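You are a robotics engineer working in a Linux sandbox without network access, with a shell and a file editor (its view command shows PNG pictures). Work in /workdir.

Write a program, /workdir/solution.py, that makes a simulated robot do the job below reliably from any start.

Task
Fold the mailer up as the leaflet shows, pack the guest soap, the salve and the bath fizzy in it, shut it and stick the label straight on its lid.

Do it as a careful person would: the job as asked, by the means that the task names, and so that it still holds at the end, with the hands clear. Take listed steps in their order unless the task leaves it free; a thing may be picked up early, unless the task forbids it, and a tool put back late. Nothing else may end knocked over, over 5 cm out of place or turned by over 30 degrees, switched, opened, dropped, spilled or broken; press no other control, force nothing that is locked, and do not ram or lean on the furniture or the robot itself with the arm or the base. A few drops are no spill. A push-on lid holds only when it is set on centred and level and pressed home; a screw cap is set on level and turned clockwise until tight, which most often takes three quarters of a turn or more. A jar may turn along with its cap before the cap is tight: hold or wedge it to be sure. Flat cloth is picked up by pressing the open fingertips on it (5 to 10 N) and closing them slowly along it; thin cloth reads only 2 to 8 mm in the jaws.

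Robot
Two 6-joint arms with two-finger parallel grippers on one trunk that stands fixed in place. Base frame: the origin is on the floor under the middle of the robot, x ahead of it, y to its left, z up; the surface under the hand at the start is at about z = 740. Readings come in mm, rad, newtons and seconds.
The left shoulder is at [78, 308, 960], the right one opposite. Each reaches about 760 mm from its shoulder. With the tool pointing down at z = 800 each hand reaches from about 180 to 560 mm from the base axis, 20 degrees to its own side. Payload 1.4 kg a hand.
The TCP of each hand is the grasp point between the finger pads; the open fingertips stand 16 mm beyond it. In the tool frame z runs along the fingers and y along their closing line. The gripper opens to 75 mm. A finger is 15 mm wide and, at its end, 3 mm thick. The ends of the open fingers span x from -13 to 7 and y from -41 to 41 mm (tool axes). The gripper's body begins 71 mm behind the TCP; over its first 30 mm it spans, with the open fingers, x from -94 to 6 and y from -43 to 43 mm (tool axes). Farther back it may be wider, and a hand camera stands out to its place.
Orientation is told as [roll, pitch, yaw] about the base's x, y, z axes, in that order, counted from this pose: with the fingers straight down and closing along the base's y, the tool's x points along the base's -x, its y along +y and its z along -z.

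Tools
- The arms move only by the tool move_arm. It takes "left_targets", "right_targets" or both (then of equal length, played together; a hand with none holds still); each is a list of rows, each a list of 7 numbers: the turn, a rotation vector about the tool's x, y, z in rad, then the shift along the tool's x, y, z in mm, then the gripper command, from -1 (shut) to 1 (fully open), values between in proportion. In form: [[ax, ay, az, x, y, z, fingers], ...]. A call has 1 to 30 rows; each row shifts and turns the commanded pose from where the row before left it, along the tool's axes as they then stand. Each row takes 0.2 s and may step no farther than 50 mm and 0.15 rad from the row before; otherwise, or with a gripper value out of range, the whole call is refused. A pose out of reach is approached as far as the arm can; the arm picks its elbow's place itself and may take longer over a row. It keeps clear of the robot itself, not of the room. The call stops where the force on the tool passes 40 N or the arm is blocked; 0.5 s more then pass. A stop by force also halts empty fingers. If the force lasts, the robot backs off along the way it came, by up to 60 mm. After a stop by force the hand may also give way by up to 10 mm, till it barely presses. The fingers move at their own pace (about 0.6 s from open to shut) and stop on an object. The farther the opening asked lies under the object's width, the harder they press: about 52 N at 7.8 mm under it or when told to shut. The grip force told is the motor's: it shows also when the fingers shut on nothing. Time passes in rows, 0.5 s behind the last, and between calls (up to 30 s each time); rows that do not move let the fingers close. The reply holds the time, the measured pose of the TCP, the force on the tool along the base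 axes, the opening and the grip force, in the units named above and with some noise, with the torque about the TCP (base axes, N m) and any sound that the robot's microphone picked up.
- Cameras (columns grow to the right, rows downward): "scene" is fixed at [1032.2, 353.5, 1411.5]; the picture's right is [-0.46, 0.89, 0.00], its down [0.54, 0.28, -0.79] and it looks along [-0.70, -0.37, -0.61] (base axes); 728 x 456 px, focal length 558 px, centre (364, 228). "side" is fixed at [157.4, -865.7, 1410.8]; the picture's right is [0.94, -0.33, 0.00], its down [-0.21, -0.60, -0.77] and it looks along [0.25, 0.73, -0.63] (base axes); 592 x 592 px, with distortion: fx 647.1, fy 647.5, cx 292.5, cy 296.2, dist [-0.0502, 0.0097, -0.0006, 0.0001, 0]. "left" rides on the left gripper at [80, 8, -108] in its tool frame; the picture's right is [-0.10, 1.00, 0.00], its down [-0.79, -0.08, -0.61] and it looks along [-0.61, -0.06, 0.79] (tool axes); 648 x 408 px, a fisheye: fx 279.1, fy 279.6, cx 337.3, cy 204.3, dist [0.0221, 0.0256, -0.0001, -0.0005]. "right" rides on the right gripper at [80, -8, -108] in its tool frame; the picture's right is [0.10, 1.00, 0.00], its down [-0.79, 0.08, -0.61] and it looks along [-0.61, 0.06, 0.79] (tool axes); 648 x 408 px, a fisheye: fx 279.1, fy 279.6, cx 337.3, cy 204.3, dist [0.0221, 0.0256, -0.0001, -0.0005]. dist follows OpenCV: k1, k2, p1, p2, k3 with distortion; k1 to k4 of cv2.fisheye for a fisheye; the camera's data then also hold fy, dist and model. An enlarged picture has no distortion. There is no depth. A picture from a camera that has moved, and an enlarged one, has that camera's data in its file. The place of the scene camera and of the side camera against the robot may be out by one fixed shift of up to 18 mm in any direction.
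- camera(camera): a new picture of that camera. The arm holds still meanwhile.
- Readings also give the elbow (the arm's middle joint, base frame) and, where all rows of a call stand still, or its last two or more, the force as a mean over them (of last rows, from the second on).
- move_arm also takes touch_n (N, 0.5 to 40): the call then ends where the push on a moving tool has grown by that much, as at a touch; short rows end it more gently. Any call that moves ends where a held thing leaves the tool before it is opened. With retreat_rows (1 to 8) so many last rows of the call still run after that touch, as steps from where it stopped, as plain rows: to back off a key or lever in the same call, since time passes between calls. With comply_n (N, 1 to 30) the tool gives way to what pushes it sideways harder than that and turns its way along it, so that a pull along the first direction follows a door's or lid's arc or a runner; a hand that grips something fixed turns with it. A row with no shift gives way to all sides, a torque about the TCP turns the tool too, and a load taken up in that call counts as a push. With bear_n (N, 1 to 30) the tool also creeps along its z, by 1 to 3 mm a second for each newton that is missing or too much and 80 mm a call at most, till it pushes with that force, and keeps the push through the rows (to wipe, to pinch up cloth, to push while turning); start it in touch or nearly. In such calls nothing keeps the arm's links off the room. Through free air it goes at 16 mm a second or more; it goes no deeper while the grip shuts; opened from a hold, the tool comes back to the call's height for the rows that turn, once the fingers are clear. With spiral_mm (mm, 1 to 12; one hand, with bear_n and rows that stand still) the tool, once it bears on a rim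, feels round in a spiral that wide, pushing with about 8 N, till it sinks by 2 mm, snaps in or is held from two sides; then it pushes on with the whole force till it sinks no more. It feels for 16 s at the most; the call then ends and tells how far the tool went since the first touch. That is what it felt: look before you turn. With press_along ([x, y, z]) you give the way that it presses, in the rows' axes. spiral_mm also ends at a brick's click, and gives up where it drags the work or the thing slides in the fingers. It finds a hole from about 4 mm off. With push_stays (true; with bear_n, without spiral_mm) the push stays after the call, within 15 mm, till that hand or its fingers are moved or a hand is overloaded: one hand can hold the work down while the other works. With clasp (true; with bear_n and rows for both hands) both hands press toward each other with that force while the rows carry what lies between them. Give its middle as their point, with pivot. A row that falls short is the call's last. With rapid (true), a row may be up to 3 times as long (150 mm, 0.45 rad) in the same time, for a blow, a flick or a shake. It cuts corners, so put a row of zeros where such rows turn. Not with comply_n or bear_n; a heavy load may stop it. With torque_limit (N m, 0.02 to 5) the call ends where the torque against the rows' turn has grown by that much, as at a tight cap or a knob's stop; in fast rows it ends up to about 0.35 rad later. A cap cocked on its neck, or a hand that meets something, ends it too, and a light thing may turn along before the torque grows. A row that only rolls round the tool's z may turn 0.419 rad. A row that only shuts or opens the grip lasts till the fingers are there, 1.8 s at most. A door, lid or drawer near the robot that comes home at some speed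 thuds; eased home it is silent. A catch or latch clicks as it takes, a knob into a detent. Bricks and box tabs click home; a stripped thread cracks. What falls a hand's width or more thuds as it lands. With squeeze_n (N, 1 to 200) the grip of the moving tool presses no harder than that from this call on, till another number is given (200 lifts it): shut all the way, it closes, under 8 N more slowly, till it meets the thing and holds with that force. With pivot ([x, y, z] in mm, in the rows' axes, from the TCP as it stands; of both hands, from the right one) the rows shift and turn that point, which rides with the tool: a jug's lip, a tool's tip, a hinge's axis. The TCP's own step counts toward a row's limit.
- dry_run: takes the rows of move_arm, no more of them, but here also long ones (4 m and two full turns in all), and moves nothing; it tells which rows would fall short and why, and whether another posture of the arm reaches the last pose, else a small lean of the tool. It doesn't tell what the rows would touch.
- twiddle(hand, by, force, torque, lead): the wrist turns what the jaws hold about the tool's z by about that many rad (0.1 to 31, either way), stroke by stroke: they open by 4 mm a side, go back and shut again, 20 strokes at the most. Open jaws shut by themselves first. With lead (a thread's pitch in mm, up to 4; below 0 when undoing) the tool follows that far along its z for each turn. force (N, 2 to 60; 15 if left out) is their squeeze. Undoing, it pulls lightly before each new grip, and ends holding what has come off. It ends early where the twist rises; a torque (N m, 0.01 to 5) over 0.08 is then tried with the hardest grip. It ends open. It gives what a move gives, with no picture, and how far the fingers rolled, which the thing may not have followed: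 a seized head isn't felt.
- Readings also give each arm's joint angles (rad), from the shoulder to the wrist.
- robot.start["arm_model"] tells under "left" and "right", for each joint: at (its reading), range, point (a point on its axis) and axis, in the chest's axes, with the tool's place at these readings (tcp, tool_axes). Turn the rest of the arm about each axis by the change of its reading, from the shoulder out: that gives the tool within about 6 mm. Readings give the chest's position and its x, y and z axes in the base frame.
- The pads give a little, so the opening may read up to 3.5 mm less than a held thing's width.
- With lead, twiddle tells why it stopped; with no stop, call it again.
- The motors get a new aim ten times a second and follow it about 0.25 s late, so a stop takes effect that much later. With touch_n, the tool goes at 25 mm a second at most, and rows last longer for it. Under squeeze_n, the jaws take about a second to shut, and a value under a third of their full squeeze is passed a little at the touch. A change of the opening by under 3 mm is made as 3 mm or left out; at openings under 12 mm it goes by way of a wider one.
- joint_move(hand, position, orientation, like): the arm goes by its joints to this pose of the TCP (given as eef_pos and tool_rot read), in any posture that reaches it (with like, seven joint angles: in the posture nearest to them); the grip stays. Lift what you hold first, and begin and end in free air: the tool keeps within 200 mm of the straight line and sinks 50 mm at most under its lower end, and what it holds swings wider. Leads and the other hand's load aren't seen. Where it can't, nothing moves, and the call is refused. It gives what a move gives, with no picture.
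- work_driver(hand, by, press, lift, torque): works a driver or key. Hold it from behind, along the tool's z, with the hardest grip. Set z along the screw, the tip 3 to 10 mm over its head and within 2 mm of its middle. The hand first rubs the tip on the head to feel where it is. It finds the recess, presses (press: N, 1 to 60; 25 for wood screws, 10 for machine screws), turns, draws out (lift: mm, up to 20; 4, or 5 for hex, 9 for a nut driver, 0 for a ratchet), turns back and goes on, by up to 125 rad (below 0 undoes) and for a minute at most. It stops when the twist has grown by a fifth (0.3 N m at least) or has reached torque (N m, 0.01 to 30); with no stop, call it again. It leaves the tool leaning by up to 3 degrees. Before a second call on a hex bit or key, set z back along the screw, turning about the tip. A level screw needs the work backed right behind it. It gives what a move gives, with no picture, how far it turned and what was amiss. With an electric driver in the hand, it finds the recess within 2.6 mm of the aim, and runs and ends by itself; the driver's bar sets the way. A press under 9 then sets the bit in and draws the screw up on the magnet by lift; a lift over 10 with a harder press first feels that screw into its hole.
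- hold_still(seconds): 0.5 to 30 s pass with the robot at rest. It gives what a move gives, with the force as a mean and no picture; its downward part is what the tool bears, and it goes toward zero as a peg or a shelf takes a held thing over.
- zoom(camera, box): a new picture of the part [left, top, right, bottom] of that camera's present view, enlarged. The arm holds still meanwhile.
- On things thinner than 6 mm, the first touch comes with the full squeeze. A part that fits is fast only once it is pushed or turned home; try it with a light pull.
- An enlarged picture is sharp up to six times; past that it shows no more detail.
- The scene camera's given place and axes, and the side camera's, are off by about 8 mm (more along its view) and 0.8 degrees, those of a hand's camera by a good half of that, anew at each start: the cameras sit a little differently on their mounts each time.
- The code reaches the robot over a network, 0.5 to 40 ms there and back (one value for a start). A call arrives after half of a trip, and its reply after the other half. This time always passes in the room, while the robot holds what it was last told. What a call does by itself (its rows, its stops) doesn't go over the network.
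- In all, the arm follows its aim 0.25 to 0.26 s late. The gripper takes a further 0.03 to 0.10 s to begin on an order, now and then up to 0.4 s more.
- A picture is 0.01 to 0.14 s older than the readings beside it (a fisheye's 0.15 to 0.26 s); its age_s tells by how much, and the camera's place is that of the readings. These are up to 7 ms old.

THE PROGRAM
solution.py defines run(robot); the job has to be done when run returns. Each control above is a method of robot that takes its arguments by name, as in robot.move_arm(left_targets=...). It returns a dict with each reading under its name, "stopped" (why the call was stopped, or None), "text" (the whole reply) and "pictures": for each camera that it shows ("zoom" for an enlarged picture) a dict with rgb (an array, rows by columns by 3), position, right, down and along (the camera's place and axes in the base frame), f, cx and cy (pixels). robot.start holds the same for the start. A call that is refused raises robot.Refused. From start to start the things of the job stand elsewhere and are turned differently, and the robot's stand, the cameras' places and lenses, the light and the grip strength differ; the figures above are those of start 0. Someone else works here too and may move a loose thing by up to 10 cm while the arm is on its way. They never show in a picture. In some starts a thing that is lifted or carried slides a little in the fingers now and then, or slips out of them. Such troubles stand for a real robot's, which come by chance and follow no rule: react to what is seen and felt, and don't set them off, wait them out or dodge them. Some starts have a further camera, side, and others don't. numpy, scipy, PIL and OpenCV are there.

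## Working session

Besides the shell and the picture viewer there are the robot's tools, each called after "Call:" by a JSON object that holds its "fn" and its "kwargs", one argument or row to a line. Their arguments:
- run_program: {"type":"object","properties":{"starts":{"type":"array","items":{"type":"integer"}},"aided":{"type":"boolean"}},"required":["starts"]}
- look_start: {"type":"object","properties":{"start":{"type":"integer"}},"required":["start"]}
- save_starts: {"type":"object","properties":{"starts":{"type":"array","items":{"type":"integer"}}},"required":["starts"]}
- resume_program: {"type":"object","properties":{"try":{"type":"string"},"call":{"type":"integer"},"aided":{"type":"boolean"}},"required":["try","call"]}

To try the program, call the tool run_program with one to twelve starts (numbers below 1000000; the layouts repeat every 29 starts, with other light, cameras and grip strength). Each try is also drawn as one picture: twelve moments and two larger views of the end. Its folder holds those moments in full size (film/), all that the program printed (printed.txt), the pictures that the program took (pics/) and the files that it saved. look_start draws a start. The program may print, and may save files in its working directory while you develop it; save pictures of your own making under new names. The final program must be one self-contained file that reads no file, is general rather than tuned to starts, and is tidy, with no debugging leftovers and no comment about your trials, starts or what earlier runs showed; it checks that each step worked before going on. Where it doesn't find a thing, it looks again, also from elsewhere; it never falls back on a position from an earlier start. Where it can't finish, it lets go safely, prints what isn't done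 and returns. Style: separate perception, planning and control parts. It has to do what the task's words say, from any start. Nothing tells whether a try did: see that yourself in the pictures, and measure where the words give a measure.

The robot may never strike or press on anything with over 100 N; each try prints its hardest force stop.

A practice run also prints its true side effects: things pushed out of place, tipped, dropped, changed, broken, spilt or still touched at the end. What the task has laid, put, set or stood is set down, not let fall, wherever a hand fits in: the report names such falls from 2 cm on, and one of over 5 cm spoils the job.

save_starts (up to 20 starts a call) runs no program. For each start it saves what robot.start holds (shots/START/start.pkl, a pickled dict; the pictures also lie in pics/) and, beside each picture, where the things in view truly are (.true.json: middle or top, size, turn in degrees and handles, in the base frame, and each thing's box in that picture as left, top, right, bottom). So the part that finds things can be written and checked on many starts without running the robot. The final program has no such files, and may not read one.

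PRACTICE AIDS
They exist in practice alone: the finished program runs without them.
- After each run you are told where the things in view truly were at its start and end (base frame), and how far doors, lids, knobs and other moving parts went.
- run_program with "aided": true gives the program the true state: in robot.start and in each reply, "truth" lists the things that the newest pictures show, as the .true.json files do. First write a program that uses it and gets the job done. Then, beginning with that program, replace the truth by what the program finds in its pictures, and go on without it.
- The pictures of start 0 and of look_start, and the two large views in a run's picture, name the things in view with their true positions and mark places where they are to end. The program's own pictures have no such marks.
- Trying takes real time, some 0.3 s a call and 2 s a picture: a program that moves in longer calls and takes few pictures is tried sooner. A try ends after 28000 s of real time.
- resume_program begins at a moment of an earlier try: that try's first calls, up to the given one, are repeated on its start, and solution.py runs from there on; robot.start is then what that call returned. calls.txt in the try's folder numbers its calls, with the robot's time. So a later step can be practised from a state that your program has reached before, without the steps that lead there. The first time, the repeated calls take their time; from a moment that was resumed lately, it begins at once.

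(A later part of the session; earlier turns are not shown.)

Call:
{"fn": "run_program", "kwargs": {
  "starts": [205,207,160,164,169,171,203,155,167,172,208,162],
  "aided": true
}}

```text
start 205: the program ran to its end; ended at 637 s after 416 calls; force stops 1, the hardest at 52 N; side effects: none; picture: runs/118_start205/film.png
truly, at the start (base frame, mm): mailer middle [387.0, -167.0, 741.0], turned -59.0 degrees; guest soap middle [347.0, 208.0, 757.0], turned 61.0 degrees; mailer inside top [390.0, -165.0, 743.0], turned -59.0 degrees; salve middle [388.0, 142.0, 756.0], turned 53.0 degrees; bath fizzy middle [463.0, 173.0, 756.0], turned -122.0 degrees; label middle [478.0, -509.0, 815.0], turned -128.0 degrees; gift order tray middle [393.0, 178.0, 747.0], turned 58.0 degrees; mailer left inner wall middle [287.0, -3.0, 741.0], turned to 0.0 degrees (shut 90.0, open 0.0); mailer left wall top middle [303.0, -30.0, 741.0], turned to 0.0 degrees (shut 90.0, open 0.0); mailer left back ear middle [396.0, -21.0, 741.0], turned to 0.0 degrees (shut 90.0, open 0.0); mailer left outer wall middle [320.0, -58.0, 741.0], turned to -0.0 degrees (shut 90.0, open 0.0); mailer left lid wing middle [476.0, 14.0, 741.0], turned to 0.0 degrees (shut 90.0, open 0.0); mailer front wall middle [314.0, -211.0, 741.0], turned to 0.0 degrees (shut 90.0, open 0.0); mailer left front ear middle [252.0, -108.0, 741.0], turned to -0.0 degrees (shut 90.0, open 0.0); mailer right front ear middle [377.0, -313.0, 741.0], turned to -0.0 degrees (shut 90.0, open 0.0); mailer right outer wall middle [453.0, -276.0, 741.0], turned to -0.0 degrees (shut 90.0, open 0.0)
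truly, at the end (base frame, mm): mailer middle [359.0, -208.0, 741.0], turned -131.0 degrees; guest soap middle [347.0, 208.0, 757.0], turned 61.0 degrees; mailer inside top [362.0, -210.0, 743.0], turned -131.0 degrees; salve middle [388.0, 142.0, 756.0], turned 53.0 degrees; bath fizzy middle [463.0, 173.0, 756.0], turned -122.0 degrees; label middle [478.0, -509.0, 815.0], turned -128.0 degrees; mailer right lid wing middle [387.0, -376.0, 826.0], turned to -2.6 degrees (shut 90.0, open 0.0); mailer right back ear middle [338.0, -316.0, 779.0], turned to 90.7 degrees (shut 90.0, open 0.0); mailer right front ear middle [258.0, -244.0, 778.0], turned to 92.6 degrees (shut 90.0, open 0.0); mailer lid middle [457.0, -294.0, 826.0], turned to -0.1 degrees (shut 90.0, open 0.0); mailer tuck flap middle [497.0, -329.0, 886.0], turned to 0.0 degrees (shut 90.0, open 0.0); mailer right outer wall middle [274.0, -303.0, 742.0], turned to 0.0 degrees (shut 90.0, open 0.0); mailer right wall top middle [253.0, -327.0, 742.0], turned to -0.1 degrees (shut 90.0, open 0.0); mailer right inner wall middle [232.0, -351.0, 742.0], turned to 0.1 degrees (shut 90.0, open 0.0); mailer back wall middle [416.0, -258.0, 763.0], turned to 48.6 degrees (shut 90.0, open 0.0); mailer front wall middle [304.0, -160.0, 765.0], turned to 56.3 degrees (shut 90.0, open 0.0)
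truly, parts that move: mailer left inner wall turns from 90 (shut) to 0 (open) degrees: 0 at the start, 0 to 0 on the way, 0 at the end; mailer left wall top turns from 90 (shut) to 0 (open) degrees: 0 at the start, 0 to 0 on the way, -0 at the end; mailer left back ear turns from 90 (shut) to 0 (open) degrees: 0 at the start, -0.5 to 0.5 on the way, 0.5 at the end; mailer left outer wall turns from 90 (shut) to 0 (open) degrees: -0 at the start, -0 to 1.9 on the way, 0 at the end; mailer left lid wing turns from 90 (shut) to 0 (open) degrees: 0 at the start, -1.2 to 0.3 on the way, -1 at the end; mailer front wall turns from 90 (shut) to 0 (open) degrees: 0 at the start, 0 to 97.9 on the way, 56.3 at the end; mailer left front ear turns from 90 (shut) to 0 (open) degrees: -0 at the start, -0 to 153.5 on the way, 89.5 at the end; mailer right front ear turns from 90 (shut) to 0 (open) degrees: -0 at the start, -0 to 158 on the way, 92.6 at the end

start 207: the program ran to its end; ended at 972 s after 649 calls; force stops 0; side effects: none; picture: runs/118_start207/film.png
truly, at the start (base frame, mm): mailer middle [323.0, -90.0, 741.0], turned -118.0 degrees; guest soap middle [416.0, 209.0, 757.0], turned 154.0 degrees; mailer inside top [326.0, -92.0, 743.0], turned -118.0 degrees; salve middle [478.0, 255.0, 756.0], turned 146.0 degrees; bath fizzy middle [443.0, 328.0, 756.0], turned -29.0 degrees; label middle [447.0, -443.0, 815.0], turned -106.0 degrees; mailer left front ear middle [305.0, 55.0, 741.0], turned to -0.0 degrees (shut 90.0, open 0.0); mailer back wall middle [398.0, -130.0, 741.0], turned to -0.0 degrees (shut 90.0, open 0.0); mailer front wall middle [248.0, -50.0, 741.0], turned to 0.0 degrees (shut 90.0, open 0.0); mailer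 left wall top middle [398.0, 51.0, 741.0], turned to 0.0 degrees (shut 90.0, open 0.0); mailer left inner wall middle [413.0, 79.0, 741.0], turned to 0.0 degrees (shut 90.0, open 0.0); mailer left outer wall middle [383.0, 22.0, 741.0], turned to -0.0 degrees (shut 90.0, open 0.0); mailer right outer wall middle [262.0, -202.0, 741.0], turned to -0.0 degrees (shut 90.0, open 0.0); mailer right back ear middle [340.0, -235.0, 741.0], turned to 0.0 degrees (shut 90.0, open 0.0); mailer right front ear middle [192.0, -156.0, 741.0], turned to -0.0 degrees (shut 90.0, open 0.0); mailer right wall top middle [247.0, -231.0, 741.0], turned to 0.0 degrees (shut 90.0, open 0.0)
truly, at the end (base frame, mm): mailer middle [382.0, 11.0, 741.0], turned -95.0 degrees; label middle [382.0, -14.0, 799.0], turned -95.0 degrees; mailer left wall top middle [390.0, 106.0, 800.0], turned to 80.9 degrees (shut 90.0, open 0.0); gift order tray middle [447.0, 255.0, 747.0], turned 151.0 degrees; mailer left outer wall middle [390.0, 109.0, 771.0], turned to 89.6 degrees (shut 90.0, open 0.0); mailer right wall top middle [374.0, -84.0, 800.0], turned to 88.5 degrees (shut 90.0, open 0.0); mailer left inner wall middle [390.0, 102.0, 772.0], turned to 98.3 degrees (shut 90.0, open 0.0); mailer left lid wing middle [390.0, 97.0, 776.0], turned to 90.1 degrees (shut 90.0, open 0.0); body lotion bottle middle [317.0, 564.0, 842.0], turned 1.0 degrees; mailer right front ear middle [342.0, -81.0, 770.0], turned to 89.5 degrees (shut 90.0, open 0.0); mailer right outer wall middle [374.0, -87.0, 771.0], turned to 89.5 degrees (shut 90.0, open 0.0); label feeder middle [483.0, -454.0, 777.0], turned -106.0 degrees; body lotion bottle middle [199.0, 566.0, 842.0], turned 0.0 degrees; mailer right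 inner wall middle [374.0, -80.0, 771.0], turned to 90.8 degrees (shut 90.0, open 0.0); body wash bottle middle [199.0, 567.0, 1155.0], turned 3.0 degrees; mailer right lid wing middle [375.0, -76.0, 776.0], turned to 90.4 degrees (shut 90.0, open 0.0)
truly, parts that move: mailer left front ear turns from 90 (shut) to 0 (open) degrees: -0 at the start, -0 to 141 on the way, 89.5 at the end; mailer back wall turns from 90 (shut) to 0 (open) degrees: -0 at the start, -0 to 91.7 on the way, 91.3 at the end; mailer front wall turns from 90 (shut) to 0 (open) degrees: 0 at the start, 0 to 96.8 on the way, 89.1 at the end; mailer left wall top turns from 90 (shut) to 0 (open) degrees: 0 at the start, -1.9 to 99.3 on the way, 80.9 at the end; mailer left inner wall turns from 90 (shut) to 0 (open) degrees: 0 at the start, -1.3 to 109.7 on the way, 98.3 at the end; mailer left outer wall turns from 90 (shut) to 0 (open) degrees: -0 at the start, -5.7 to 90.4 on the way, 89.6 at the end; mailer right outer wall turns from 90 (shut) to 0 (open) degrees: -0 at the start, -5.6 to 90.4 on the way, 89.5 at the end; mailer right back ear turns from 90 (shut) to 0 (open) degrees: 0 at the start, 0 to 135 on the way, 89.5 at the end

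start 160: the program ran to its end; ended at 1001 s after 659 calls; force stops 0; side effects: none; picture: runs/118_start160/film.png
truly, at the start (base frame, mm): mailer middle [287.0, -198.0, 741.0], turned -57.0 degrees; guest soap middle [476.0, 254.0, 757.0], turned 7.0 degrees; mailer inside top [291.0, -196.0, 743.0], turned -57.0 degrees; salve middle [449.0, 182.0, 756.0], turned -1.0 degrees; bath fizzy middle [518.0, 140.0, 756.0], turned -176.0 degrees; label middle [448.0, -500.0, 815.0], turned -82.0 degrees; body wash bottle middle [268.0, 568.0, 1155.0], turned -3.0 degrees; body lotion bottle middle [267.0, 564.0, 842.0], turned 1.0 degrees; mailer back wall middle [359.0, -151.0, 741.0], turned to -0.0 degrees (shut 90.0, open 0.0); body wash bottle middle [385.0, 572.0, 1155.0], turned 0.0 degrees; body lotion bottle middle [384.0, 561.0, 842.0], turned -2.0 degrees; mailer right back ear middle [424.0, -252.0, 741.0], turned to 0.0 degrees (shut 90.0, open 0.0); mailer right outer wall middle [358.0, -304.0, 741.0], turned to -0.0 degrees (shut 90.0, open 0.0); body wash bottle middle [326.0, 613.0, 1155.0], turned 7.0 degrees; body lotion bottle middle [327.0, 606.0, 842.0], turned 4.0 degrees; mailer lid middle [429.0, -105.0, 741.0], turned to -0.0 degrees (shut 90.0, open 0.0)
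truly, at the end (base frame, mm): mailer middle [373.0, -38.0, 741.0], turned -90.0 degrees; label middle [372.0, -61.0, 799.0], turned -89.0 degrees; mailer right wall top middle [373.0, -133.0, 800.0], turned to 80.5 degrees (shut 90.0, open 0.0); mailer right front ear middle [341.0, -133.0, 770.0], turned to 89.5 degrees (shut 90.0, open 0.0); mailer right outer wall middle [373.0, -136.0, 771.0], turned to 89.6 degrees (shut 90.0, open 0.0); mailer right inner wall middle [373.0, -129.0, 772.0], turned to 98.7 degrees (shut 90.0, open 0.0); mailer right lid wing middle [374.0, -124.0, 776.0], turned to 91.0 degrees (shut 90.0, open 0.0); body lotion bottle middle [267.0, 564.0, 842.0], turned 1.0 degrees; body wash bottle middle [268.0, 568.0, 1155.0], turned -3.0 degrees; mailer left wall top middle [374.0, 58.0, 800.0], turned to 80.7 degrees (shut 90.0, open 0.0); body lotion bottle middle [384.0, 561.0, 842.0], turned -2.0 degrees; gift order tray middle [481.0, 200.0, 747.0], turned 4.0 degrees; mailer left front ear middle [342.0, 58.0, 770.0], turned to 89.5 degrees (shut 90.0, open 0.0); body wash bottle middle [385.0, 572.0, 1155.0], turned 0.0 degrees; mailer left outer wall middle [374.0, 61.0, 771.0], turned to 89.6 degrees (shut 90.0, open 0.0); mailer left inner wall middle [374.0, 54.0, 772.0], turned to 98.5 degrees (shut 90.0, open 0.0)
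truly, parts that move: mailer back wall turns from 90 (shut) to 0 (open) degrees: -0 at the start, -0 to 91.3 on the way, 91.3 at the end; mailer right back ear turns from 90 (shut) to 0 (open) degrees: 0 at the start, 0 to 133.3 on the way, 89.5 at the end; mailer right outer wall turns from 90 (shut) to 0 (open) degrees: -0 at the start, -7.7 to 90.4 on the way, 89.6 at the end; mailer lid turns from 90 (shut) to 0 (open) degrees: -0 at the start, -1.5 to 91.1 on the way, 91.1 at the end; mailer right front ear turns from 90 (shut) to 0 (open) degrees: -0 at the start, -0 to 158.8 on the way, 89.5 at the end; mailer right wall top turns from 90 (shut) to 0 (open) degrees: 0 at the start, -2 to 94.2 on the way, 80.5 at the end; mailer front wall turns from 90 (shut) to 0 (open) degrees: 0 at the start, 0 to 98 on the way, 89.1 at the end; mailer right inner wall turns from 90 (shut) to 0 (open) degrees: 0 at the start, -1.1 to 109.9 on the way, 98.7 at the end

start 164: the program ran to its end; ended at 966 s after 635 calls; force stops 0; side effects: none; picture: runs/118_start164/film.png
truly, at the start (base frame, mm): mailer middle [291.0, -41.0, 741.0], turned -114.0 degrees; guest soap middle [468.0, 233.0, 757.0], turned 118.0 degrees; mailer inside top [295.0, -42.0, 743.0], turned -114.0 degrees; salve middle [546.0, 233.0, 756.0], turned 110.0 degrees; bath fizzy middle [560.0, 312.0, 756.0], turned -65.0 degrees; label middle [415.0, -429.0, 815.0], turned -118.0 degrees; body lotion bottle middle [267.0, 614.0, 842.0], turned 1.0 degrees; body lotion bottle middle [149.0, 616.0, 842.0], turned 0.0 degrees; body lotion bottle middle [383.0, 611.0, 842.0], turned -2.0 degrees; body lotion bottle middle [209.0, 656.0, 842.0], turned 7.0 degrees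; body wash bottle middle [268.0, 618.0, 1155.0], turned -3.0 degrees; body lotion bottle middle [326.0, 656.0, 842.0], turned 4.0 degrees; mailer right back ear middle [319.0, -184.0, 741.0], turned to 0.0 degrees (shut 90.0, open 0.0); mailer right outer wall middle [239.0, -157.0, 741.0], turned to -0.0 degrees (shut 90.0, open 0.0); body wash bottle middle [149.0, 618.0, 1155.0], turned 3.0 degrees; mailer back wall middle [370.0, -76.0, 741.0], turned to -0.0 degrees (shut 90.0, open 0.0)
truly, at the end (base frame, mm): mailer middle [387.0, -26.0, 741.0], turned -90.0 degrees; label middle [388.0, -50.0, 799.0], turned -90.0 degrees; mailer right wall top middle [387.0, -121.0, 800.0], turned to 82.0 degrees (shut 90.0, open 0.0); label feeder middle [449.0, -447.0, 777.0], turned -117.0 degrees; mailer right outer wall middle [387.0, -125.0, 771.0], turned to 89.6 degrees (shut 90.0, open 0.0); mailer right inner wall middle [387.0, -117.0, 772.0], turned to 97.2 degrees (shut 90.0, open 0.0); mailer right lid wing middle [387.0, -113.0, 776.0], turned to 90.9 degrees (shut 90.0, open 0.0); mailer right back ear middle [418.0, -121.0, 769.0], turned to 89.5 degrees (shut 90.0, open 0.0); mailer left wall top middle [387.0, 69.0, 800.0], turned to 80.9 degrees (shut 90.0, open 0.0); mailer left outer wall middle [387.0, 72.0, 771.0], turned to 89.6 degrees (shut 90.0, open 0.0); gift order tray middle [518.0, 258.0, 747.0], turned 115.0 degrees; mailer left inner wall middle [387.0, 65.0, 772.0], turned to 98.3 degrees (shut 90.0, open 0.0); mailer left lid wing middle [388.0, 61.0, 776.0], turned to 89.0 degrees (shut 90.0, open 0.0); mailer left back ear middle [418.0, 69.0, 769.0], turned to 89.5 degrees (shut 90.0, open 0.0); body lotion bottle middle [267.0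, 614.0, 842.0], turned 1.0 degrees; mailer lid middle [387.0, -26.0, 797.0], turned to 91.1 degrees (shut 90.0, open 0.0)
truly, parts that move: mailer right back ear turns from 90 (shut) to 0 (open) degrees: 0 at the start, 0 to 136.9 on the way, 89.5 at the end; mailer right outer wall turns from 90 (shut) to 0 (open) degrees: -0 at the start, -5.4 to 90.4 on the way, 89.6 at the end; mailer back wall turns from 90 (shut) to 0 (open) degrees: -0 at the start, -0 to 91.3 on the way, 91.3 at the end; mailer right inner wall turns from 90 (shut) to 0 (open) degrees: 0 at the start, -1.1 to 107.2 on the way, 97.2 at the end; mailer right wall top turns from 90 (shut) to 0 (open) degrees: 0 at the start, -1.7 to 99.1 on the way, 82 at the end; mailer right lid wing turns from 90 (shut) to 0 (open) degrees: 0 at the start, -13.1 to 160.1 on the way, 90.9 at the end; mailer left inner wall turns from 90 (shut) to 0 (open) degrees: 0 at the start, -1.6 to 110.7 on the way, 98.3 at the end; mailer left front ear turns from 90 (shut) to 0 (open) degrees: -0 at the start, -0 to 142.2 on the way, 89.5 at the end

start 169: the program ran to its end; ended at 1018 s after 679 calls; force stops 0; side effects: none; picture: runs/118_start169/film.png
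truly, at the start (base frame, mm): mailer middle [323.0, -138.0, 741.0], turned -111.0 degrees; guest soap middle [468.0, 243.0, 757.0], turned -169.0 degrees; mailer inside top [327.0, -139.0, 743.0], turned -111.0 degrees; salve middle [492.0, 317.0, 756.0], turned -177.0 degrees; bath fizzy middle [420.0, 354.0, 756.0], turned 8.0 degrees; label middle [377.0, -437.0, 815.0], turned -71.0 degrees; mailer front wall middle [244.0, -107.0, 741.0], turned to 0.0 degrees (shut 90.0, open 0.0); mailer left inner wall middle [392.0, 41.0, 741.0], turned to 0.0 degrees (shut 90.0, open 0.0); mailer left front ear middle [287.0, 4.0, 741.0], turned to -0.0 degrees (shut 90.0, open 0.0); gift order tray middle [461.0, 297.0, 747.0], turned -172.0 degrees; mailer left wall top middle [380.0, 11.0, 741.0], turned to 0.0 degrees (shut 90.0, open 0.0); mailer left outer wall middle [369.0, -19.0, 741.0], turned to -0.0 degrees (shut 90.0, open 0.0); mailer right front ear middle [202.0, -220.0, 741.0], turned to -0.0 degrees (shut 90.0, open 0.0); mailer back wall middle [403.0, -169.0, 741.0], turned to -0.0 degrees (shut 90.0, open 0.0); mailer right outer wall middle [278.0, -257.0, 741.0], turned to -0.0 degrees (shut 90.0, open 0.0); mailer left back ear middle [445.0, -56.0, 741.0], turned to 0.0 degrees (shut 90.0, open 0.0)
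truly, at the end (base frame, mm): mailer middle [397.0, 3.0, 741.0], turned -84.0 degrees; label middle [395.0, -16.0, 799.0], turned -85.0 degrees; label feeder middle [413.0, -425.0, 777.0], turned -71.0 degrees; gift order tray middle [461.0, 297.0, 747.0], turned -172.0 degrees; mailer left wall top middle [387.0, 98.0, 800.0], turned to 80.6 degrees (shut 90.0, open 0.0); mailer left front ear middle [355.0, 94.0, 770.0], turned to 89.5 degrees (shut 90.0, open 0.0); mailer left outer wall middle [387.0, 101.0, 771.0], turned to 89.6 degrees (shut 90.0, open 0.0); mailer right wall top middle [406.0, -92.0, 800.0], turned to 80.8 degrees (shut 90.0, open 0.0); mailer left inner wall middle [388.0, 94.0, 772.0], turned to 98.6 degrees (shut 90.0, open 0.0); mailer left lid wing middle [388.0, 90.0, 776.0], turned to 89.5 degrees (shut 90.0, open 0.0); mailer right outer wall middle [407.0, -95.0, 771.0], turned to 89.6 degrees (shut 90.0, open 0.0); mailer right inner wall middle [406.0, -88.0, 772.0], turned to 98.4 degrees (shut 90.0, open 0.0); mailer right lid wing middle [406.0, -83.0, 776.0], turned to 91.2 degrees (shut 90.0, open 0.0); body lotion bottle middle [267.0, 614.0, 842.0], turned 1.0 degrees; body lotion bottle middle [384.0, 611.0, 842.0], turned -2.0 degrees; mailer lid middle [397.0, 3.0, 797.0], turned to 91.1 degrees (shut 90.0, open 0.0)
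truly, parts that move: mailer front wall turns from 90 (shut) to 0 (open) degrees: 0 at the start, 0 to 96.4 on the way, 89.1 at the end; mailer left inner wall turns from 90 (shut) to 0 (open) degrees: 0 at the start, -1.2 to 109.9 on the way, 98.6 at the end; mailer left front ear turns from 90 (shut) to 0 (open) degrees: -0 at the start, -0 to 143.2 on the way, 89.5 at the end; mailer left wall top turns from 90 (shut) to 0 (open) degrees: 0 at the start, -1.8 to 98.9 on the way, 80.6 at the end; mailer left outer wall turns from 90 (shut) to 0 (open) degrees: -0 at the start, -4.8 to 90.4 on the way, 89.6 at the end; mailer right front ear turns from 90 (shut) to 0 (open) degrees: -0 at the start, -0 to 153.2 on the way, 89.5 at the end; mailer back wall turns from 90 (shut) to 0 (open) degrees: -0 at the start, -0 to 91.3 on the way, 91.3 at the end; mailer right outer wall turns from 90 (shut) to 0 (open) degrees: -0 at the start, -4 to 90.4 on the way, 89.6 at the end

start 171: the program ran to its end; ended at 923 s after 624 calls; force stops 0; side effects: none; picture: runs/118_start171/film.png
truly, at the start (base frame, mm): mailer middle [247.0, -178.0, 741.0], turned -87.0 degrees; guest soap middle [479.0, 245.0, 757.0], turned -64.0 degrees; mailer inside top [251.0, -178.0, 743.0], turned -87.0 degrees; salve middle [402.0, 248.0, 756.0], turned -72.0 degrees; bath fizzy middle [384.0, 169.0, 756.0], turned 113.0 degrees; label middle [373.0, -533.0, 815.0], turned -105.0 degrees; mailer back wall middle [332.0, -174.0, 741.0], turned to -0.0 degrees (shut 90.0, open 0.0); mailer right back ear middle [336.0, -294.0, 741.0], turned to 0.0 degrees (shut 90.0, open 0.0); mailer lid middle [416.0, -170.0, 741.0], turned to -0.0 degrees (shut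 90.0, open 0.0); mailer right lid wing middle [422.0, -278.0, 741.0], turned to 0.0 degrees (shut 90.0, open 0.0); mailer right outer wall middle [253.0, -306.0, 741.0], turned to -0.0 degrees (shut 90.0, open 0.0); mailer right wall top middle [254.0, -338.0, 741.0], turned to 0.0 degrees (shut 90.0, open 0.0); mailer left back ear middle [325.0, -54.0, 741.0], turned to 0.0 degrees (shut 90.0, open 0.0); mailer left inner wall middle [237.0, 13.0, 741.0], turned to 0.0 degrees (shut 90.0, open 0.0); mailer tuck flap middle [496.0, -166.0, 741.0], turned to -0.0 degrees (shut 90.0, open 0.0); mailer left lid wing middle [411.0, -62.0, 741.0], turned to 0.0 degrees (shut 90.0, open 0.0)
truly, at the end (base frame, mm): mailer middle [382.0, -18.0, 741.0], turned -92.0 degrees; label middle [379.0, -39.0, 799.0], turned -91.0 degrees; mailer right wall top middle [379.0, -113.0, 800.0], turned to 80.7 degrees (shut 90.0, open 0.0); gift order tray middle [429.0, 224.0, 747.0], turned -67.0 degrees; mailer right front ear middle [347.0, -112.0, 770.0], turned to 89.5 degrees (shut 90.0, open 0.0); mailer right outer wall middle [378.0, -116.0, 771.0], turned to 89.6 degrees (shut 90.0, open 0.0); mailer right inner wall middle [379.0, -109.0, 772.0], turned to 98.5 degrees (shut 90.0, open 0.0); mailer right lid wing middle [379.0, -104.0, 776.0], turned to 90.7 degrees (shut 90.0, open 0.0); body lotion bottle middle [267.0, 564.0, 842.0], turned 1.0 degrees; mailer left wall top middle [384.0, 78.0, 800.0], turned to 80.6 degrees (shut 90.0, open 0.0); body lotion bottle middle [384.0, 561.0, 842.0], turned -2.0 degrees; mailer left outer wall middle [385.0, 81.0, 771.0], turned to 89.6 degrees (shut 90.0, open 0.0); mailer left inner wall middle [384.0, 74.0, 772.0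], turned to 98.6 degrees (shut 90.0, open 0.0); mailer left lid wing middle [384.0, 70.0, 776.0], turned to 89.0 degrees (shut 90.0, open 0.0); label feeder middle [409.0, -543.0, 777.0], turned -105.0 degrees; body lotion bottle middle [149.0, 566.0, 842.0], turned 0.0 degrees
truly, parts that move: mailer back wall turns from 90 (shut) to 0 (open) degrees: -0 at the start, -0 to 91.3 on the way, 91.3 at the end; mailer right back ear turns from 90 (shut) to 0 (open) degrees: 0 at the start, 0 to 134.5 on the way, 89.5 at the end; mailer lid turns from 90 (shut) to 0 (open) degrees: -0 at the start, -0.8 to 91.1 on the way, 91.1 at the end; mailer right lid wing turns from 90 (shut) to 0 (open) degrees: 0 at the start, -13.7 to 158.1 on the way, 90.7 at the end; mailer right outer wall turns from 90 (shut) to 0 (open) degrees: -0 at the start, -6.6 to 90.4 on the way, 89.6 at the end; mailer right wall top turns from 90 (shut) to 0 (open) degrees: 0 at the start, -1.9 to 97.6 on the way, 80.7 at the end; mailer left back ear turns from 90 (shut) to 0 (open) degrees: 0 at the start, -0.2 to 132.8 on the way, 89.5 at the end; mailer left inner wall turns from 90 (shut) to 0 (open) degrees: 0 at the start, -0.7 to 109.7 on the way, 98.6 at the end

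start 203: the program ran to its end; ended at 988 s after 670 calls; force stops 0; side effects: none; picture: runs/118_start203/film.png
truly, at the start (base frame, mm): mailer middle [312.0, -195.0, 741.0], turned -70.0 degrees; guest soap middle [507.0, 251.0, 757.0], turned 5.0 degrees; mailer inside top [316.0, -193.0, 743.0], turned -70.0 degrees; salve middle [477.0, 180.0, 756.0], turned -3.0 degrees; bath fizzy middle [545.0, 135.0, 756.0], turned -178.0 degrees; label middle [348.0, -520.0, 815.0], turned -123.0 degrees; body wash bottle middle [268.0, 568.0, 1155.0], turned -3.0 degrees; mailer back wall middle [393.0, -166.0, 741.0], turned to -0.0 degrees (shut 90.0, open 0.0); body wash bottle middle [385.0, 572.0, 1155.0], turned 0.0 degrees; body wash bottle middle [326.0, 613.0, 1155.0], turned 7.0 degrees; mailer front wall middle [232.0, -223.0, 741.0], turned to 0.0 degrees (shut 90.0, open 0.0); body lotion bottle middle [267.0, 564.0, 842.0], turned 1.0 degrees; body wash bottle middle [149.0, 567.0, 1155.0], turned 3.0 degrees; mailer right outer wall middle [355.0, -315.0, 741.0], turned to -0.0 degrees (shut 90.0, open 0.0); body wash bottle middle [209.0, 613.0, 1155.0], turned -1.0 degrees; mailer right back ear middle [432.0, -279.0, 741.0], turned to 0.0 degrees (shut 90.0, open 0.0)
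truly, at the end (base frame, mm): mailer middle [377.0, -35.0, 741.0], turned -93.0 degrees; label middle [377.0, -56.0, 799.0], turned -93.0 degrees; mailer right wall top middle [372.0, -130.0, 800.0], turned to 81.3 degrees (shut 90.0, open 0.0); mailer right outer wall middle [372.0, -134.0, 771.0], turned to 89.6 degrees (shut 90.0, open 0.0); mailer right inner wall middle [373.0, -127.0, 772.0], turned to 97.9 degrees (shut 90.0, open 0.0); mailer right lid wing middle [373.0, -122.0, 776.0], turned to 90.0 degrees (shut 90.0, open 0.0); body lotion bottle middle [267.0, 564.0, 842.0], turned 1.0 degrees; body wash bottle middle [268.0, 568.0, 1155.0], turned -3.0 degrees; body lotion bottle middle [384.0, 561.0, 842.0], turned -2.0 degrees; body wash bottle middle [385.0, 572.0, 1155.0], turned 0.0 degrees; mailer left wall top middle [381.0, 60.0, 800.0], turned to 80.5 degrees (shut 90.0, open 0.0); label feeder middle [380.0, -540.0, 777.0], turned -123.0 degrees; mailer left front ear middle [349.0, 61.0, 770.0], turned to 89.5 degrees (shut 90.0, open 0.0); body lotion bottle middle [149.0, 566.0, 842.0], turned 0.0 degrees; mailer lid middle [377.0, -35.0, 797.0], turned to 91.1 degrees (shut 90.0, open 0.0); body lotion bottle middle [327.0, 606.0, 842.0], turned 4.0 degrees
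truly, parts that move: mailer back wall turns from 90 (shut) to 0 (open) degrees: -0 at the start, -0 to 91.3 on the way, 91.3 at the end; mailer front wall turns from 90 (shut) to 0 (open) degrees: 0 at the start, 0 to 97.7 on the way, 89.1 at the end; mailer right outer wall turns from 90 (shut) to 0 (open) degrees: -0 at the start, -5.8 to 90.4 on the way, 89.6 at the end; mailer right back ear turns from 90 (shut) to 0 (open) degrees: 0 at the start, 0 to 134.9 on the way, 89.5 at the end; mailer right front ear turns from 90 (shut) to 0 (open) degrees: -0 at the start, -0 to 159.5 on the way, 89.5 at the end; mailer right wall top turns from 90 (shut) to 0 (open) degrees: 0 at the start, -1.7 to 98.2 on the way, 81.3 at the end; mailer right inner wall turns from 90 (shut) to 0 (open) degrees: 0 at the start, -1 to 109.4 on the way, 97.9 at the end; mailer left back ear turns from 90 (shut) to 0 (open) degrees: 0 at the start, 0 to 130.3 on the way, 89.5 at the end

start 155: the program ran to its end; ended at 898 s after 609 calls; force stops 0; side effects: none; picture: runs/118_start155/film.png
truly, at the start (base frame, mm): mailer middle [268.0, -75.0, 741.0], turned -61.0 degrees; guest soap middle [346.0, 281.0, 757.0], turned 123.0 degrees; mailer inside top [271.0, -73.0, 743.0], turned -61.0 degrees; salve middle [423.0, 288.0, 756.0], turned 115.0 degrees; bath fizzy middle [430.0, 369.0, 756.0], turned -60.0 degrees; label middle [373.0, -353.0, 815.0], turned -110.0 degrees; mailer back wall middle [343.0, -34.0, 741.0], turned to -0.0 degrees (shut 90.0, open 0.0); mailer right outer wall middle [329.0, -187.0, 741.0], turned to -0.0 degrees (shut 90.0, open 0.0); mailer right back ear middle [399.0, -139.0, 741.0], turned to 0.0 degrees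 (shut 90.0, open 0.0); mailer right wall top middle [345.0, -215.0, 741.0], turned to 0.0 degrees (shut 90.0, open 0.0); mailer front wall middle [193.0, -116.0, 741.0], turned to 0.0 degrees (shut 90.0, open 0.0); mailer right front ear middle [252.0, -221.0, 741.0], turned to -0.0 degrees (shut 90.0, open 0.0); mailer right inner wall middle [360.0, -243.0, 741.0], turned to 0.0 degrees (shut 90.0, open 0.0); mailer lid middle [416.0, 7.0, 741.0], turned to -0.0 degrees (shut 90.0, open 0.0); mailer right lid wing middle [469.0, -88.0, 741.0], turned to 0.0 degrees (shut 90.0, open 0.0); mailer left back ear middle [284.0, 70.0, 741.0], turned to 0.0 degrees (shut 90.0, open 0.0)
truly, at the end (base frame, mm): mailer middle [383.0, -4.0, 741.0], turned -90.0 degrees; label middle [383.0, -25.0, 799.0], turned -90.0 degrees; label feeder middle [409.0, -366.0, 777.0], turned -110.0 degrees; gift order tray middle [393.0, 309.0, 747.0], turned 120.0 degrees; mailer right wall top middle [383.0, -99.0, 800.0], turned to 80.9 degrees (shut 90.0, open 0.0); mailer left wall top middle [382.0, 91.0, 800.0], turned to 80.7 degrees (shut 90.0, open 0.0); mailer right outer wall middle [383.0, -102.0, 771.0], turned to 89.6 degrees (shut 90.0, open 0.0); mailer left front ear middle [350.0, 91.0, 770.0], turned to 89.5 degrees (shut 90.0, open 0.0); mailer right inner wall middle [383.0, -95.0, 772.0], turned to 98.3 degrees (shut 90.0, open 0.0); mailer right lid wing middle [383.0, -90.0, 776.0], turned to 91.1 degrees (shut 90.0, open 0.0); mailer left outer wall middle [382.0, 95.0, 771.0], turned to 89.6 degrees (shut 90.0, open 0.0); mailer left inner wall middle [382.0, 88.0, 772.0], turned to 98.5 degrees (shut 90.0, open 0.0); mailer left lid wing middle [383.0,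 83.0, 776.0], turned to 89.0 degrees (shut 90.0, open 0.0); mailer lid middle [383.0, -4.0, 797.0], turned to 91.1 degrees (shut 90.0, open 0.0); mailer front wall middle [326.0, -4.0, 770.0], turned to 89.1 degrees (shut 90.0, open 0.0); mailer tuck flap middle [329.0, -4.0, 769.0], turned to 88.5 degrees (shut 90.0, open 0.0)
truly, parts that move: mailer back wall turns from 90 (shut) to 0 (open) degrees: -0 at the start, -0 to 91.3 on the way, 91.3 at the end; mailer right outer wall turns from 90 (shut) to 0 (open) degrees: -0 at the start, -4.1 to 90.4 on the way, 89.6 at the end; mailer right back ear turns from 90 (shut) to 0 (open) degrees: 0 at the start, 0 to 134.6 on the way, 89.5 at the end; mailer right wall top turns from 90 (shut) to 0 (open) degrees: 0 at the start, -1.3 to 99 on the way, 80.9 at the end; mailer front wall turns from 90 (shut) to 0 (open) degrees: 0 at the start, 0 to 97.6 on the way, 89.1 at the end; mailer right front ear turns from 90 (shut) to 0 (open) degrees: -0 at the start, -0 to 156 on the way, 89.5 at the end; mailer right inner wall turns from 90 (shut) to 0 (open) degrees: 0 at the start, -0.8 to 109.9 on the way, 98.3 at the end; mailer lid turns from 90 (shut) to 0 (open) degrees: -0 at the start, -0.6 to 91.1 on the way, 91.1 at the end

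start 167: the program ran to its end; ended at 918 s after 620 calls; force stops 0; side effects: none; picture: runs/118_start167/film.png
truly, at the start (base frame, mm): mailer middle [371.0, -163.0, 741.0], turned -90.0 degrees; guest soap middle [388.0, 293.0, 757.0], turned 50.0 degrees; mailer inside top [375.0, -163.0, 743.0], turned -90.0 degrees; salve middle [417.0, 221.0, 756.0], turned 42.0 degrees; bath fizzy middle [496.0, 237.0, 756.0], turned -133.0 degrees; label middle [454.0, -401.0, 815.0], turned -117.0 degrees; body wash bottle middle [318.0, 618.0, 1155.0], turned -3.0 degrees; body wash bottle middle [199.0, 617.0, 1155.0], turned 3.0 degrees; mailer front wall middle [286.0, -162.0, 741.0], turned to 0.0 degrees (shut 90.0, open 0.0); body wash bottle middle [259.0, 663.0, 1155.0], turned -1.0 degrees; body lotion bottle middle [317.0, 614.0, 842.0], turned 1.0 degrees; mailer right front ear middle [287.0, -282.0, 741.0], turned to -0.0 degrees (shut 90.0, open 0.0); mailer left front ear middle [287.0, -42.0, 741.0], turned to -0.0 degrees (shut 90.0, open 0.0); body lotion bottle middle [199.0, 616.0, 842.0], turned 0.0 degrees; body wash bottle middle [376.0, 663.0, 1155.0], turned 7.0 degrees; body wash bottle middle [435.0, 622.0, 1155.0], turned 0.0 degrees
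truly, at the end (base frame, mm): mailer middle [383.0, -12.0, 741.0], turned -90.0 degrees; label middle [381.0, -36.0, 799.0], turned -89.0 degrees; gift order tray middle [429.0, 255.0, 747.0], turned 47.0 degrees; mailer right wall top middle [383.0, -107.0, 800.0], turned to 81.9 degrees (shut 90.0, open 0.0); mailer right outer wall middle [383.0, -110.0, 771.0], turned to 89.6 degrees (shut 90.0, open 0.0); mailer right inner wall middle [383.0, -103.0, 772.0], turned to 97.3 degrees (shut 90.0, open 0.0); mailer right lid wing middle [383.0, -98.0, 776.0], turned to 90.3 degrees (shut 90.0, open 0.0); mailer left wall top middle [383.0, 84.0, 800.0], turned to 81.5 degrees (shut 90.0, open 0.0); label feeder middle [488.0, -418.0, 777.0], turned -117.0 degrees; mailer right back ear middle [414.0, -107.0, 769.0], turned to 89.5 degrees (shut 90.0, open 0.0); mailer left outer wall middle [383.0, 87.0, 771.0], turned to 89.6 degrees (shut 90.0, open 0.0); mailer left inner wall middle [383.0, 80.0, 772.0], turned to 97.7 degrees (shut 90.0, open 0.0); mailer left lid wing middle [383.0, 76.0, 776.0], turned to 89.0 degrees (shut 90.0, open 0.0); mailer left back ear middle [414.0, 83.0, 769.0], turned to 89.5 degrees (shut 90.0, open 0.0); body lotion bottle middle [317.0, 614.0, 842.0], turned 1.0 degrees; body wash bottle middle [318.0, 618.0, 1155.0], turned -3.0 degrees
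truly, parts that move: mailer front wall turns from 90 (shut) to 0 (open) degrees: 0 at the start, 0 to 96.9 on the way, 89.1 at the end; mailer right front ear turns from 90 (shut) to 0 (open) degrees: -0 at the start, -0 to 157 on the way, 89.5 at the end; mailer left front ear turns from 90 (shut) to 0 (open) degrees: -0 at the start, -0 to 143.8 on the way, 89.5 at the end; mailer right wall top turns from 90 (shut) to 0 (open) degrees: 0 at the start, -1.5 to 99 on the way, 81.9 at the end; mailer right outer wall turns from 90 (shut) to 0 (open) degrees: -0 at the start, -5.1 to 90.4 on the way, 89.6 at the end; mailer right inner wall turns from 90 (shut) to 0 (open) degrees: 0 at the start, -1 to 109.4 on the way, 97.3 at the end; mailer right back ear turns from 90 (shut) to 0 (open) degrees: 0 at the start, 0 to 132 on the way, 89.5 at the end; mailer back wall turns from 90 (shut) to 0 (open) degrees: -0 at the start, -0 to 91.3 on the way, 91.3 at the end

start 172: the program ran to its end; ended at 975 s after 666 calls; force stops 1, the hardest at 41 N; side effects: none; picture: runs/118_start172/film.png
truly, at the start (base frame, mm): mailer middle [368.0, -212.0, 741.0], turned -87.0 degrees; guest soap middle [357.0, 272.0, 757.0], turned 20.0 degrees; mailer inside top [372.0, -212.0, 743.0], turned -87.0 degrees; salve middle [346.0, 196.0, 756.0], turned 12.0 degrees; bath fizzy middle [422.0, 169.0, 756.0], turned -163.0 degrees; label middle [473.0, -470.0, 815.0], turned -103.0 degrees; mailer left front ear middle [278.0, -97.0, 741.0], turned to -0.0 degrees (shut 90.0, open 0.0); mailer front wall middle [283.0, -217.0, 741.0], turned to 0.0 degrees (shut 90.0, open 0.0); mailer left inner wall middle [358.0, -21.0, 741.0], turned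 to 0.0 degrees (shut 90.0, open 0.0); mailer left outer wall middle [361.0, -85.0, 741.0], turned to -0.0 degrees (shut 90.0, open 0.0); mailer left wall top middle [360.0, -52.0, 741.0], turned to 0.0 degrees (shut 90.0, open 0.0); gift order tray middle [373.0, 219.0, 747.0], turned 17.0 degrees; mailer left back ear middle [446.0, -88.0, 741.0], turned to 0.0 degrees (shut 90.0, open 0.0); mailer back wall middle [454.0, -207.0, 741.0], turned to -0.0 degrees (shut 90.0, open 0.0); mailer right front ear middle [291.0, -336.0, 741.0], turned to -0.0 degrees (shut 90.0, open 0.0); mailer right outer wall middle [375.0, -339.0, 741.0], turned to -0.0 degrees (shut 90.0, open 0.0)
truly, at the end (base frame, mm): mailer middle [386.0, -27.0, 741.0], turned -92.0 degrees; label middle [386.0, -47.0, 799.0], turned -92.0 degrees; gift order tray middle [373.0, 219.0, 747.0], turned 17.0 degrees; mailer right wall top middle [383.0, -122.0, 800.0], turned to 80.4 degrees (shut 90.0, open 0.0); mailer right front ear middle [351.0, -121.0, 770.0], turned to 89.5 degrees (shut 90.0, open 0.0); mailer right outer wall middle [383.0, -125.0, 771.0], turned to 89.6 degrees (shut 90.0, open 0.0); mailer right inner wall middle [383.0, -118.0, 772.0], turned to 98.8 degrees (shut 90.0, open 0.0); mailer right lid wing middle [383.0, -114.0, 776.0], turned to 90.4 degrees (shut 90.0, open 0.0); body lotion bottle middle [317.0, 564.0, 842.0], turned 1.0 degrees; body wash bottle middle [318.0, 568.0, 1155.0], turned -3.0 degrees; mailer left wall top middle [389.0, 68.0, 799.0], turned to 92.7 degrees (shut 90.0, open 0.0); body lotion bottle middle [199.0, 566.0, 842.0], turned 0.0 degrees; mailer left front ear middle [357.0, 69.0, 770.0], turned to 89.5 degrees (shut 90.0, open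 0.0); body wash bottle middle [199.0, 567.0, 1155.0], turned 3.0 degrees; body lotion bottle middle [434.0, 561.0, 842.0], turned -2.0 degrees; mailer left outer wall middle [389.0, 72.0, 771.0], turned to 89.5 degrees (shut 90.0, open 0.0)
truly, parts that move: mailer left front ear turns from 90 (shut) to 0 (open) degrees: -0 at the start, -0 to 145 on the way, 89.5 at the end; mailer front wall turns from 90 (shut) to 0 (open) degrees: 0 at the start, 0 to 96.9 on the way, 89.2 at the end; mailer left inner wall turns from 90 (shut) to 0 (open) degrees: 0 at the start, -0.3 to 108.3 on the way, 86.6 at the end; mailer left outer wall turns from 90 (shut) to 0 (open) degrees: -0 at the start, -7.5 to 90.4 on the way, 89.5 at the end; mailer left wall top turns from 90 (shut) to 0 (open) degrees: 0 at the start, -1.5 to 99.1 on the way, 92.7 at the end; mailer left back ear turns from 90 (shut) to 0 (open) degrees: 0 at the start, 0 to 126.6 on the way, 89.5 at the end; mailer back wall turns from 90 (shut) to 0 (open) degrees: -0 at the start, -0 to 91.3 on the way, 91.3 at the end; mailer right front ear turns from 90 (shut) to 0 (open) degrees: -0 at the start, -0 to 158 on the way, 89.5 at the end

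start 208: the program ran to its end; ended at 559 s after 362 calls; force stops 0; side effects: wj mailer left front ear is still touched; wj mailer left side is still touched; picture: runs/118_start208/film.png
truly, at the start (base frame, mm): mailer middle [437.0, -54.0, 741.0], turned -107.0 degrees; guest soap middle [399.0, 266.0, 757.0], turned 135.0 degrees; mailer inside top [441.0, -55.0, 743.0], turned -107.0 degrees; salve middle [473.0, 288.0, 756.0], turned 127.0 degrees; bath fizzy middle [464.0, 368.0, 756.0], turned -48.0 degrees; label middle [568.0, -396.0, 815.0], turned -124.0 degrees; mailer left front ear middle [391.0, 85.0, 741.0], turned to -0.0 degrees (shut 90.0, open 0.0); mailer left inner wall middle [492.0, 130.0, 741.0], turned to 0.0 degrees (shut 90.0, open 0.0); mailer left wall top middle [483.0, 99.0, 741.0], turned to 0.0 degrees (shut 90.0, open 0.0); mailer left outer wall middle [474.0, 68.0, 741.0], turned to -0.0 degrees (shut 90.0, open 0.0); gift order tray middle [440.0, 303.0, 747.0], turned 132.0 degrees; mailer front wall middle [356.0, -29.0, 741.0], turned to 0.0 degrees (shut 90.0, open 0.0); mailer right inner wall middle [383.0, -237.0, 741.0], turned to 0.0 degrees (shut 90.0, open 0.0); mailer left back ear middle [552.0, 37.0, 741.0], turned to 0.0 degrees (shut 90.0, open 0.0); mailer right wall top middle [392.0, -207.0, 741.0], turned to 0.0 degrees (shut 90.0, open 0.0); mailer back wall middle [520.0, -78.0, 741.0], turned to -0.0 degrees (shut 90.0, open 0.0)
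truly, at the end (base frame, mm): mailer middle [140.0, 328.0, 1068.0], turned -99.0 degrees; guest soap middle [399.0, 266.0, 757.0], turned 135.0 degrees; mailer inside top [144.0, 328.0, 1068.0], turned -99.0 degrees; salve middle [473.0, 288.0, 756.0], turned 127.0 degrees; bath fizzy middle [464.0, 368.0, 756.0], turned -48.0 degrees; label middle [568.0, -396.0, 815.0], turned -124.0 degrees; mailer left front ear middle [92.0, 352.0, 1199.0], turned to 21.5 degrees (shut 90.0, open 0.0); mailer left outer wall middle [150.0, 399.0, 1174.0], turned to -3.7 degrees (shut 90.0, open 0.0); mailer left wall top middle [152.0, 418.0, 1200.0], turned to 0.2 degrees (shut 90.0, open 0.0); mailer left inner wall middle [154.0, 437.0, 1226.0], turned to 0.0 degrees (shut 90.0, open 0.0); mailer left back ear middle [211.0, 370.0, 1155.0], turned to 76.0 degrees (shut 90.0, open 0.0); mailer front wall middle [74.0, 292.0, 1099.0], turned to 35.5 degrees (shut 90.0, open 0.0); mailer back wall middle [216.0, 331.0, 1059.0], turned to 55.8 degrees (shut 90.0, open 0.0); mailer left lid wing middle [297.0, 348.0, 1169.0], turned to 0.1 degrees (shut 90.0, open 0.0); mailer lid middle [287.0, 290.0, 1078.0], turned to 0.0 degrees (shut 90.0, open 0.0); mailer right front ear middle [88.0, 230.0, 1025.0], turned to 91.7 degrees (shut 90.0, open 0.0)
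truly, parts that move: mailer left front ear turns from 90 (shut) to 0 (open) degrees: -0 at the start, -0 to 146.6 on the way, 21.5 at the end; mailer left inner wall turns from 90 (shut) to 0 (open) degrees: 0 at the start, 0 to 0.1 on the way, 0 at the end; mailer left wall top turns from 90 (shut) to 0 (open) degrees: 0 at the start, -0.1 to 0.2 on the way, 0.2 at the end; mailer left outer wall turns from 90 (shut) to 0 (open) degrees: -0 at the start, -3.7 to 2.3 on the way, -3.7 at the end; mailer front wall turns from 90 (shut) to 0 (open) degrees: 0 at the start, 0 to 97 on the way, 35.5 at the end; mailer right inner wall turns from 90 (shut) to 0 (open) degrees: 0 at the start, 0 to 0.1 on the way, 0 at the end; mailer left back ear turns from 90 (shut) to 0 (open) degrees: 0 at the start, -0.9 to 131.3 on the way, 76 at the end; mailer right wall top turns from 90 (shut) to 0 (open) degrees: 0 at the start, -0.1 to 0 on the way, -0.1 at the end

start 162: the program ran to its end; ended at 1030 s after 701 calls; force stops 0; side effects: none; picture: runs/118_start162/film.png
truly, at the start (base frame, mm): mailer middle [214.0, -201.0, 741.0], turned -112.0 degrees; guest soap middle [220.0, 176.0, 757.0], turned 135.0 degrees; mailer inside top [217.0, -203.0, 743.0], turned -112.0 degrees; salve middle [294.0, 199.0, 756.0], turned 127.0 degrees; bath fizzy middle [284.0, 279.0, 756.0], turned -48.0 degrees; label middle [432.0, -520.0, 815.0], turned -56.0 degrees; mailer back wall middle [293.0, -233.0, 741.0], turned to -0.0 degrees (shut 90.0, open 0.0); mailer lid middle [371.0, -265.0, 741.0], turned to -0.0 degrees (shut 90.0, open 0.0); mailer left inner wall middle [285.0, -24.0, 741.0], turned to 0.0 degrees (shut 90.0, open 0.0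); mailer left wall top middle [273.0, -53.0, 741.0], turned to 0.0 degrees (shut 90.0, open 0.0); mailer right back ear middle [247.0, -344.0, 741.0], turned to 0.0 degrees (shut 90.0, open 0.0); mailer right lid wing middle [331.0, -366.0, 741.0], turned to 0.0 degrees (shut 90.0, open 0.0); mailer left back ear middle [337.0, -122.0, 741.0], turned to 0.0 degrees (shut 90.0, open 0.0); mailer left lid wing middle [412.0, -165.0, 741.0], turned to 0.0 degrees (shut 90.0, open 0.0); mailer left outer wall middle [261.0, -83.0, 741.0], turned to -0.0 degrees (shut 90.0, open 0.0); gift order tray middle [261.0, 213.0, 747.0], turned 132.0 degrees
truly, at the end (base frame, mm): mailer middle [401.0, -17.0, 741.0], turned -80.0 degrees; label middle [402.0, -38.0, 799.0], turned -81.0 degrees; gift order tray middle [261.0, 213.0, 747.0], turned 132.0 degrees; mailer right wall top middle [417.0, -111.0, 800.0], turned to 81.3 degrees (shut 90.0, open 0.0); mailer left wall top middle [385.0, 77.0, 800.0], turned to 81.0 degrees (shut 90.0, open 0.0); body lotion bottle middle [334.0, 561.0, 842.0], turned -2.0 degrees; mailer right outer wall middle [417.0, -114.0, 771.0], turned to 89.6 degrees (shut 90.0, open 0.0); body lotion bottle middle [217.0, 564.0, 842.0], turned 1.0 degrees; mailer right inner wall middle [416.0, -107.0, 772.0], turned to 97.9 degrees (shut 90.0, open 0.0); mailer right lid wing middle [415.0, -102.0, 776.0], turned to 91.0 degrees (shut 90.0, open 0.0); label feeder middle [463.0, -499.0, 777.0], turned -56.0 degrees; mailer left outer wall middle [384.0, 80.0, 771.0], turned to 89.6 degrees (shut 90.0, open 0.0); mailer left inner wall middle [386.0, 73.0, 772.0], turned to 98.2 degrees (shut 90.0, open 0.0); mailer left lid wing middle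 [387.0, 69.0, 776.0], turned to 89.0 degrees (shut 90.0, open 0.0); mailer right back ear middle [447.0, -106.0, 769.0], turned to 89.5 degrees (shut 90.0, open 0.0); body lotion bottle middle [277.0, 606.0, 842.0], turned 4.0 degrees
truly, parts that move: mailer back wall turns from 90 (shut) to 0 (open) degrees: -0 at the start, -0 to 91.3 on the way, 91.2 at the end; mailer lid turns from 90 (shut) to 0 (open) degrees: -0 at the start, -0.6 to 91.2 on the way, 91.1 at the end; mailer left inner wall turns from 90 (shut) to 0 (open) degrees: 0 at the start, -1.2 to 110.2 on the way, 98.2 at the end; mailer left wall top turns from 90 (shut) to 0 (open) degrees: 0 at the start, -1.8 to 99 on the way, 81 at the end; mailer right back ear turns from 90 (shut) to 0 (open) degrees: 0 at the start, -0.1 to 131.6 on the way, 89.5 at the end; mailer right lid wing turns from 90 (shut) to 0 (open) degrees: 0 at the start, -13.7 to 160.4 on the way, 91 at the end; mailer left back ear turns from 90 (shut) to 0 (open) degrees: 0 at the start, 0 to 129.2 on the way, 89.5 at the end; mailer left lid wing turns from 90 (shut) to 0 (open) degrees: 0 at the start, 0 to 164.9 on the way, 89 at the end
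```

```bash
cd /workdir && cp tmp/solution_117.py solution.py; ./sum.sh 118; echo; ./py tmp/b3.py 118 118
```

```text
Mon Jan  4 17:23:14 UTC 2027
162 !![135] left hand out of reach (row 7: the arm would meet the robot's body; short by 10.0 mm and 0.017 rad)
172 !![406] stopped in row 2 (left hand):  41 N 
205 MISHAP fold_right_ears an arm was held up (out of reach)
205 MISHAP fold_right_ears an arm was held up (stopped in row 10 (right hand): the force on the tool passed its limit at
205 MISHAP fold_left_ears the left ears were missed
205 FAILED fold its ears and right side the left ears were missed
205 !![241] right hand out of reach (row 11: the arm would meet the robot's body; short by 12.0 mm and 0.0 rad)
205 !! refused joint_move it found no way there; nothing moved
205 !![242] right hand out of reach (row 1: the arm would meet the robot's body; short by 27.0 mm and 0.017 rad)
205 !! refused joint_move it found no way there; nothing moved
208 MISHAP fold_right_side the front and back walls aren't held up
208 MISHAP fold_right_ears an arm's way is blocked
208 FAILED fold its ears and right side the mailer doesn't look as it should
208 !![311] left hand out of reach (row 20: joint 4 at its end (1 is at the shoulder); short by 16.0 mm and 0.07 rad)
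208 !![313] left hand out of reach (row 1: joint 4 at its end (1 is at the shoulder); short by 22.0 mm and 0.105 rad)
208 !![315] left hand out of reach (row 1: joint 4 at its end (1 is at the shoulder); short by 25.0 mm and 0.14 rad)
208 route take_front_wall left 55 42,-79,-42 4.1s
155 [21.  0.  0.]  160 [23. -1.  1.]  162 [20.9 -2.7 -1. ]  164 [24.  1.  0.]  167 [24. -2.  1.]  169 [18.7 -4.  -1. ]  171 [21.1 -2.3  1. ]  172 [20.   0.7 -0. ]  203 [21.   1.1  0. ]  207 [24.9  2.2  0. ]  
```

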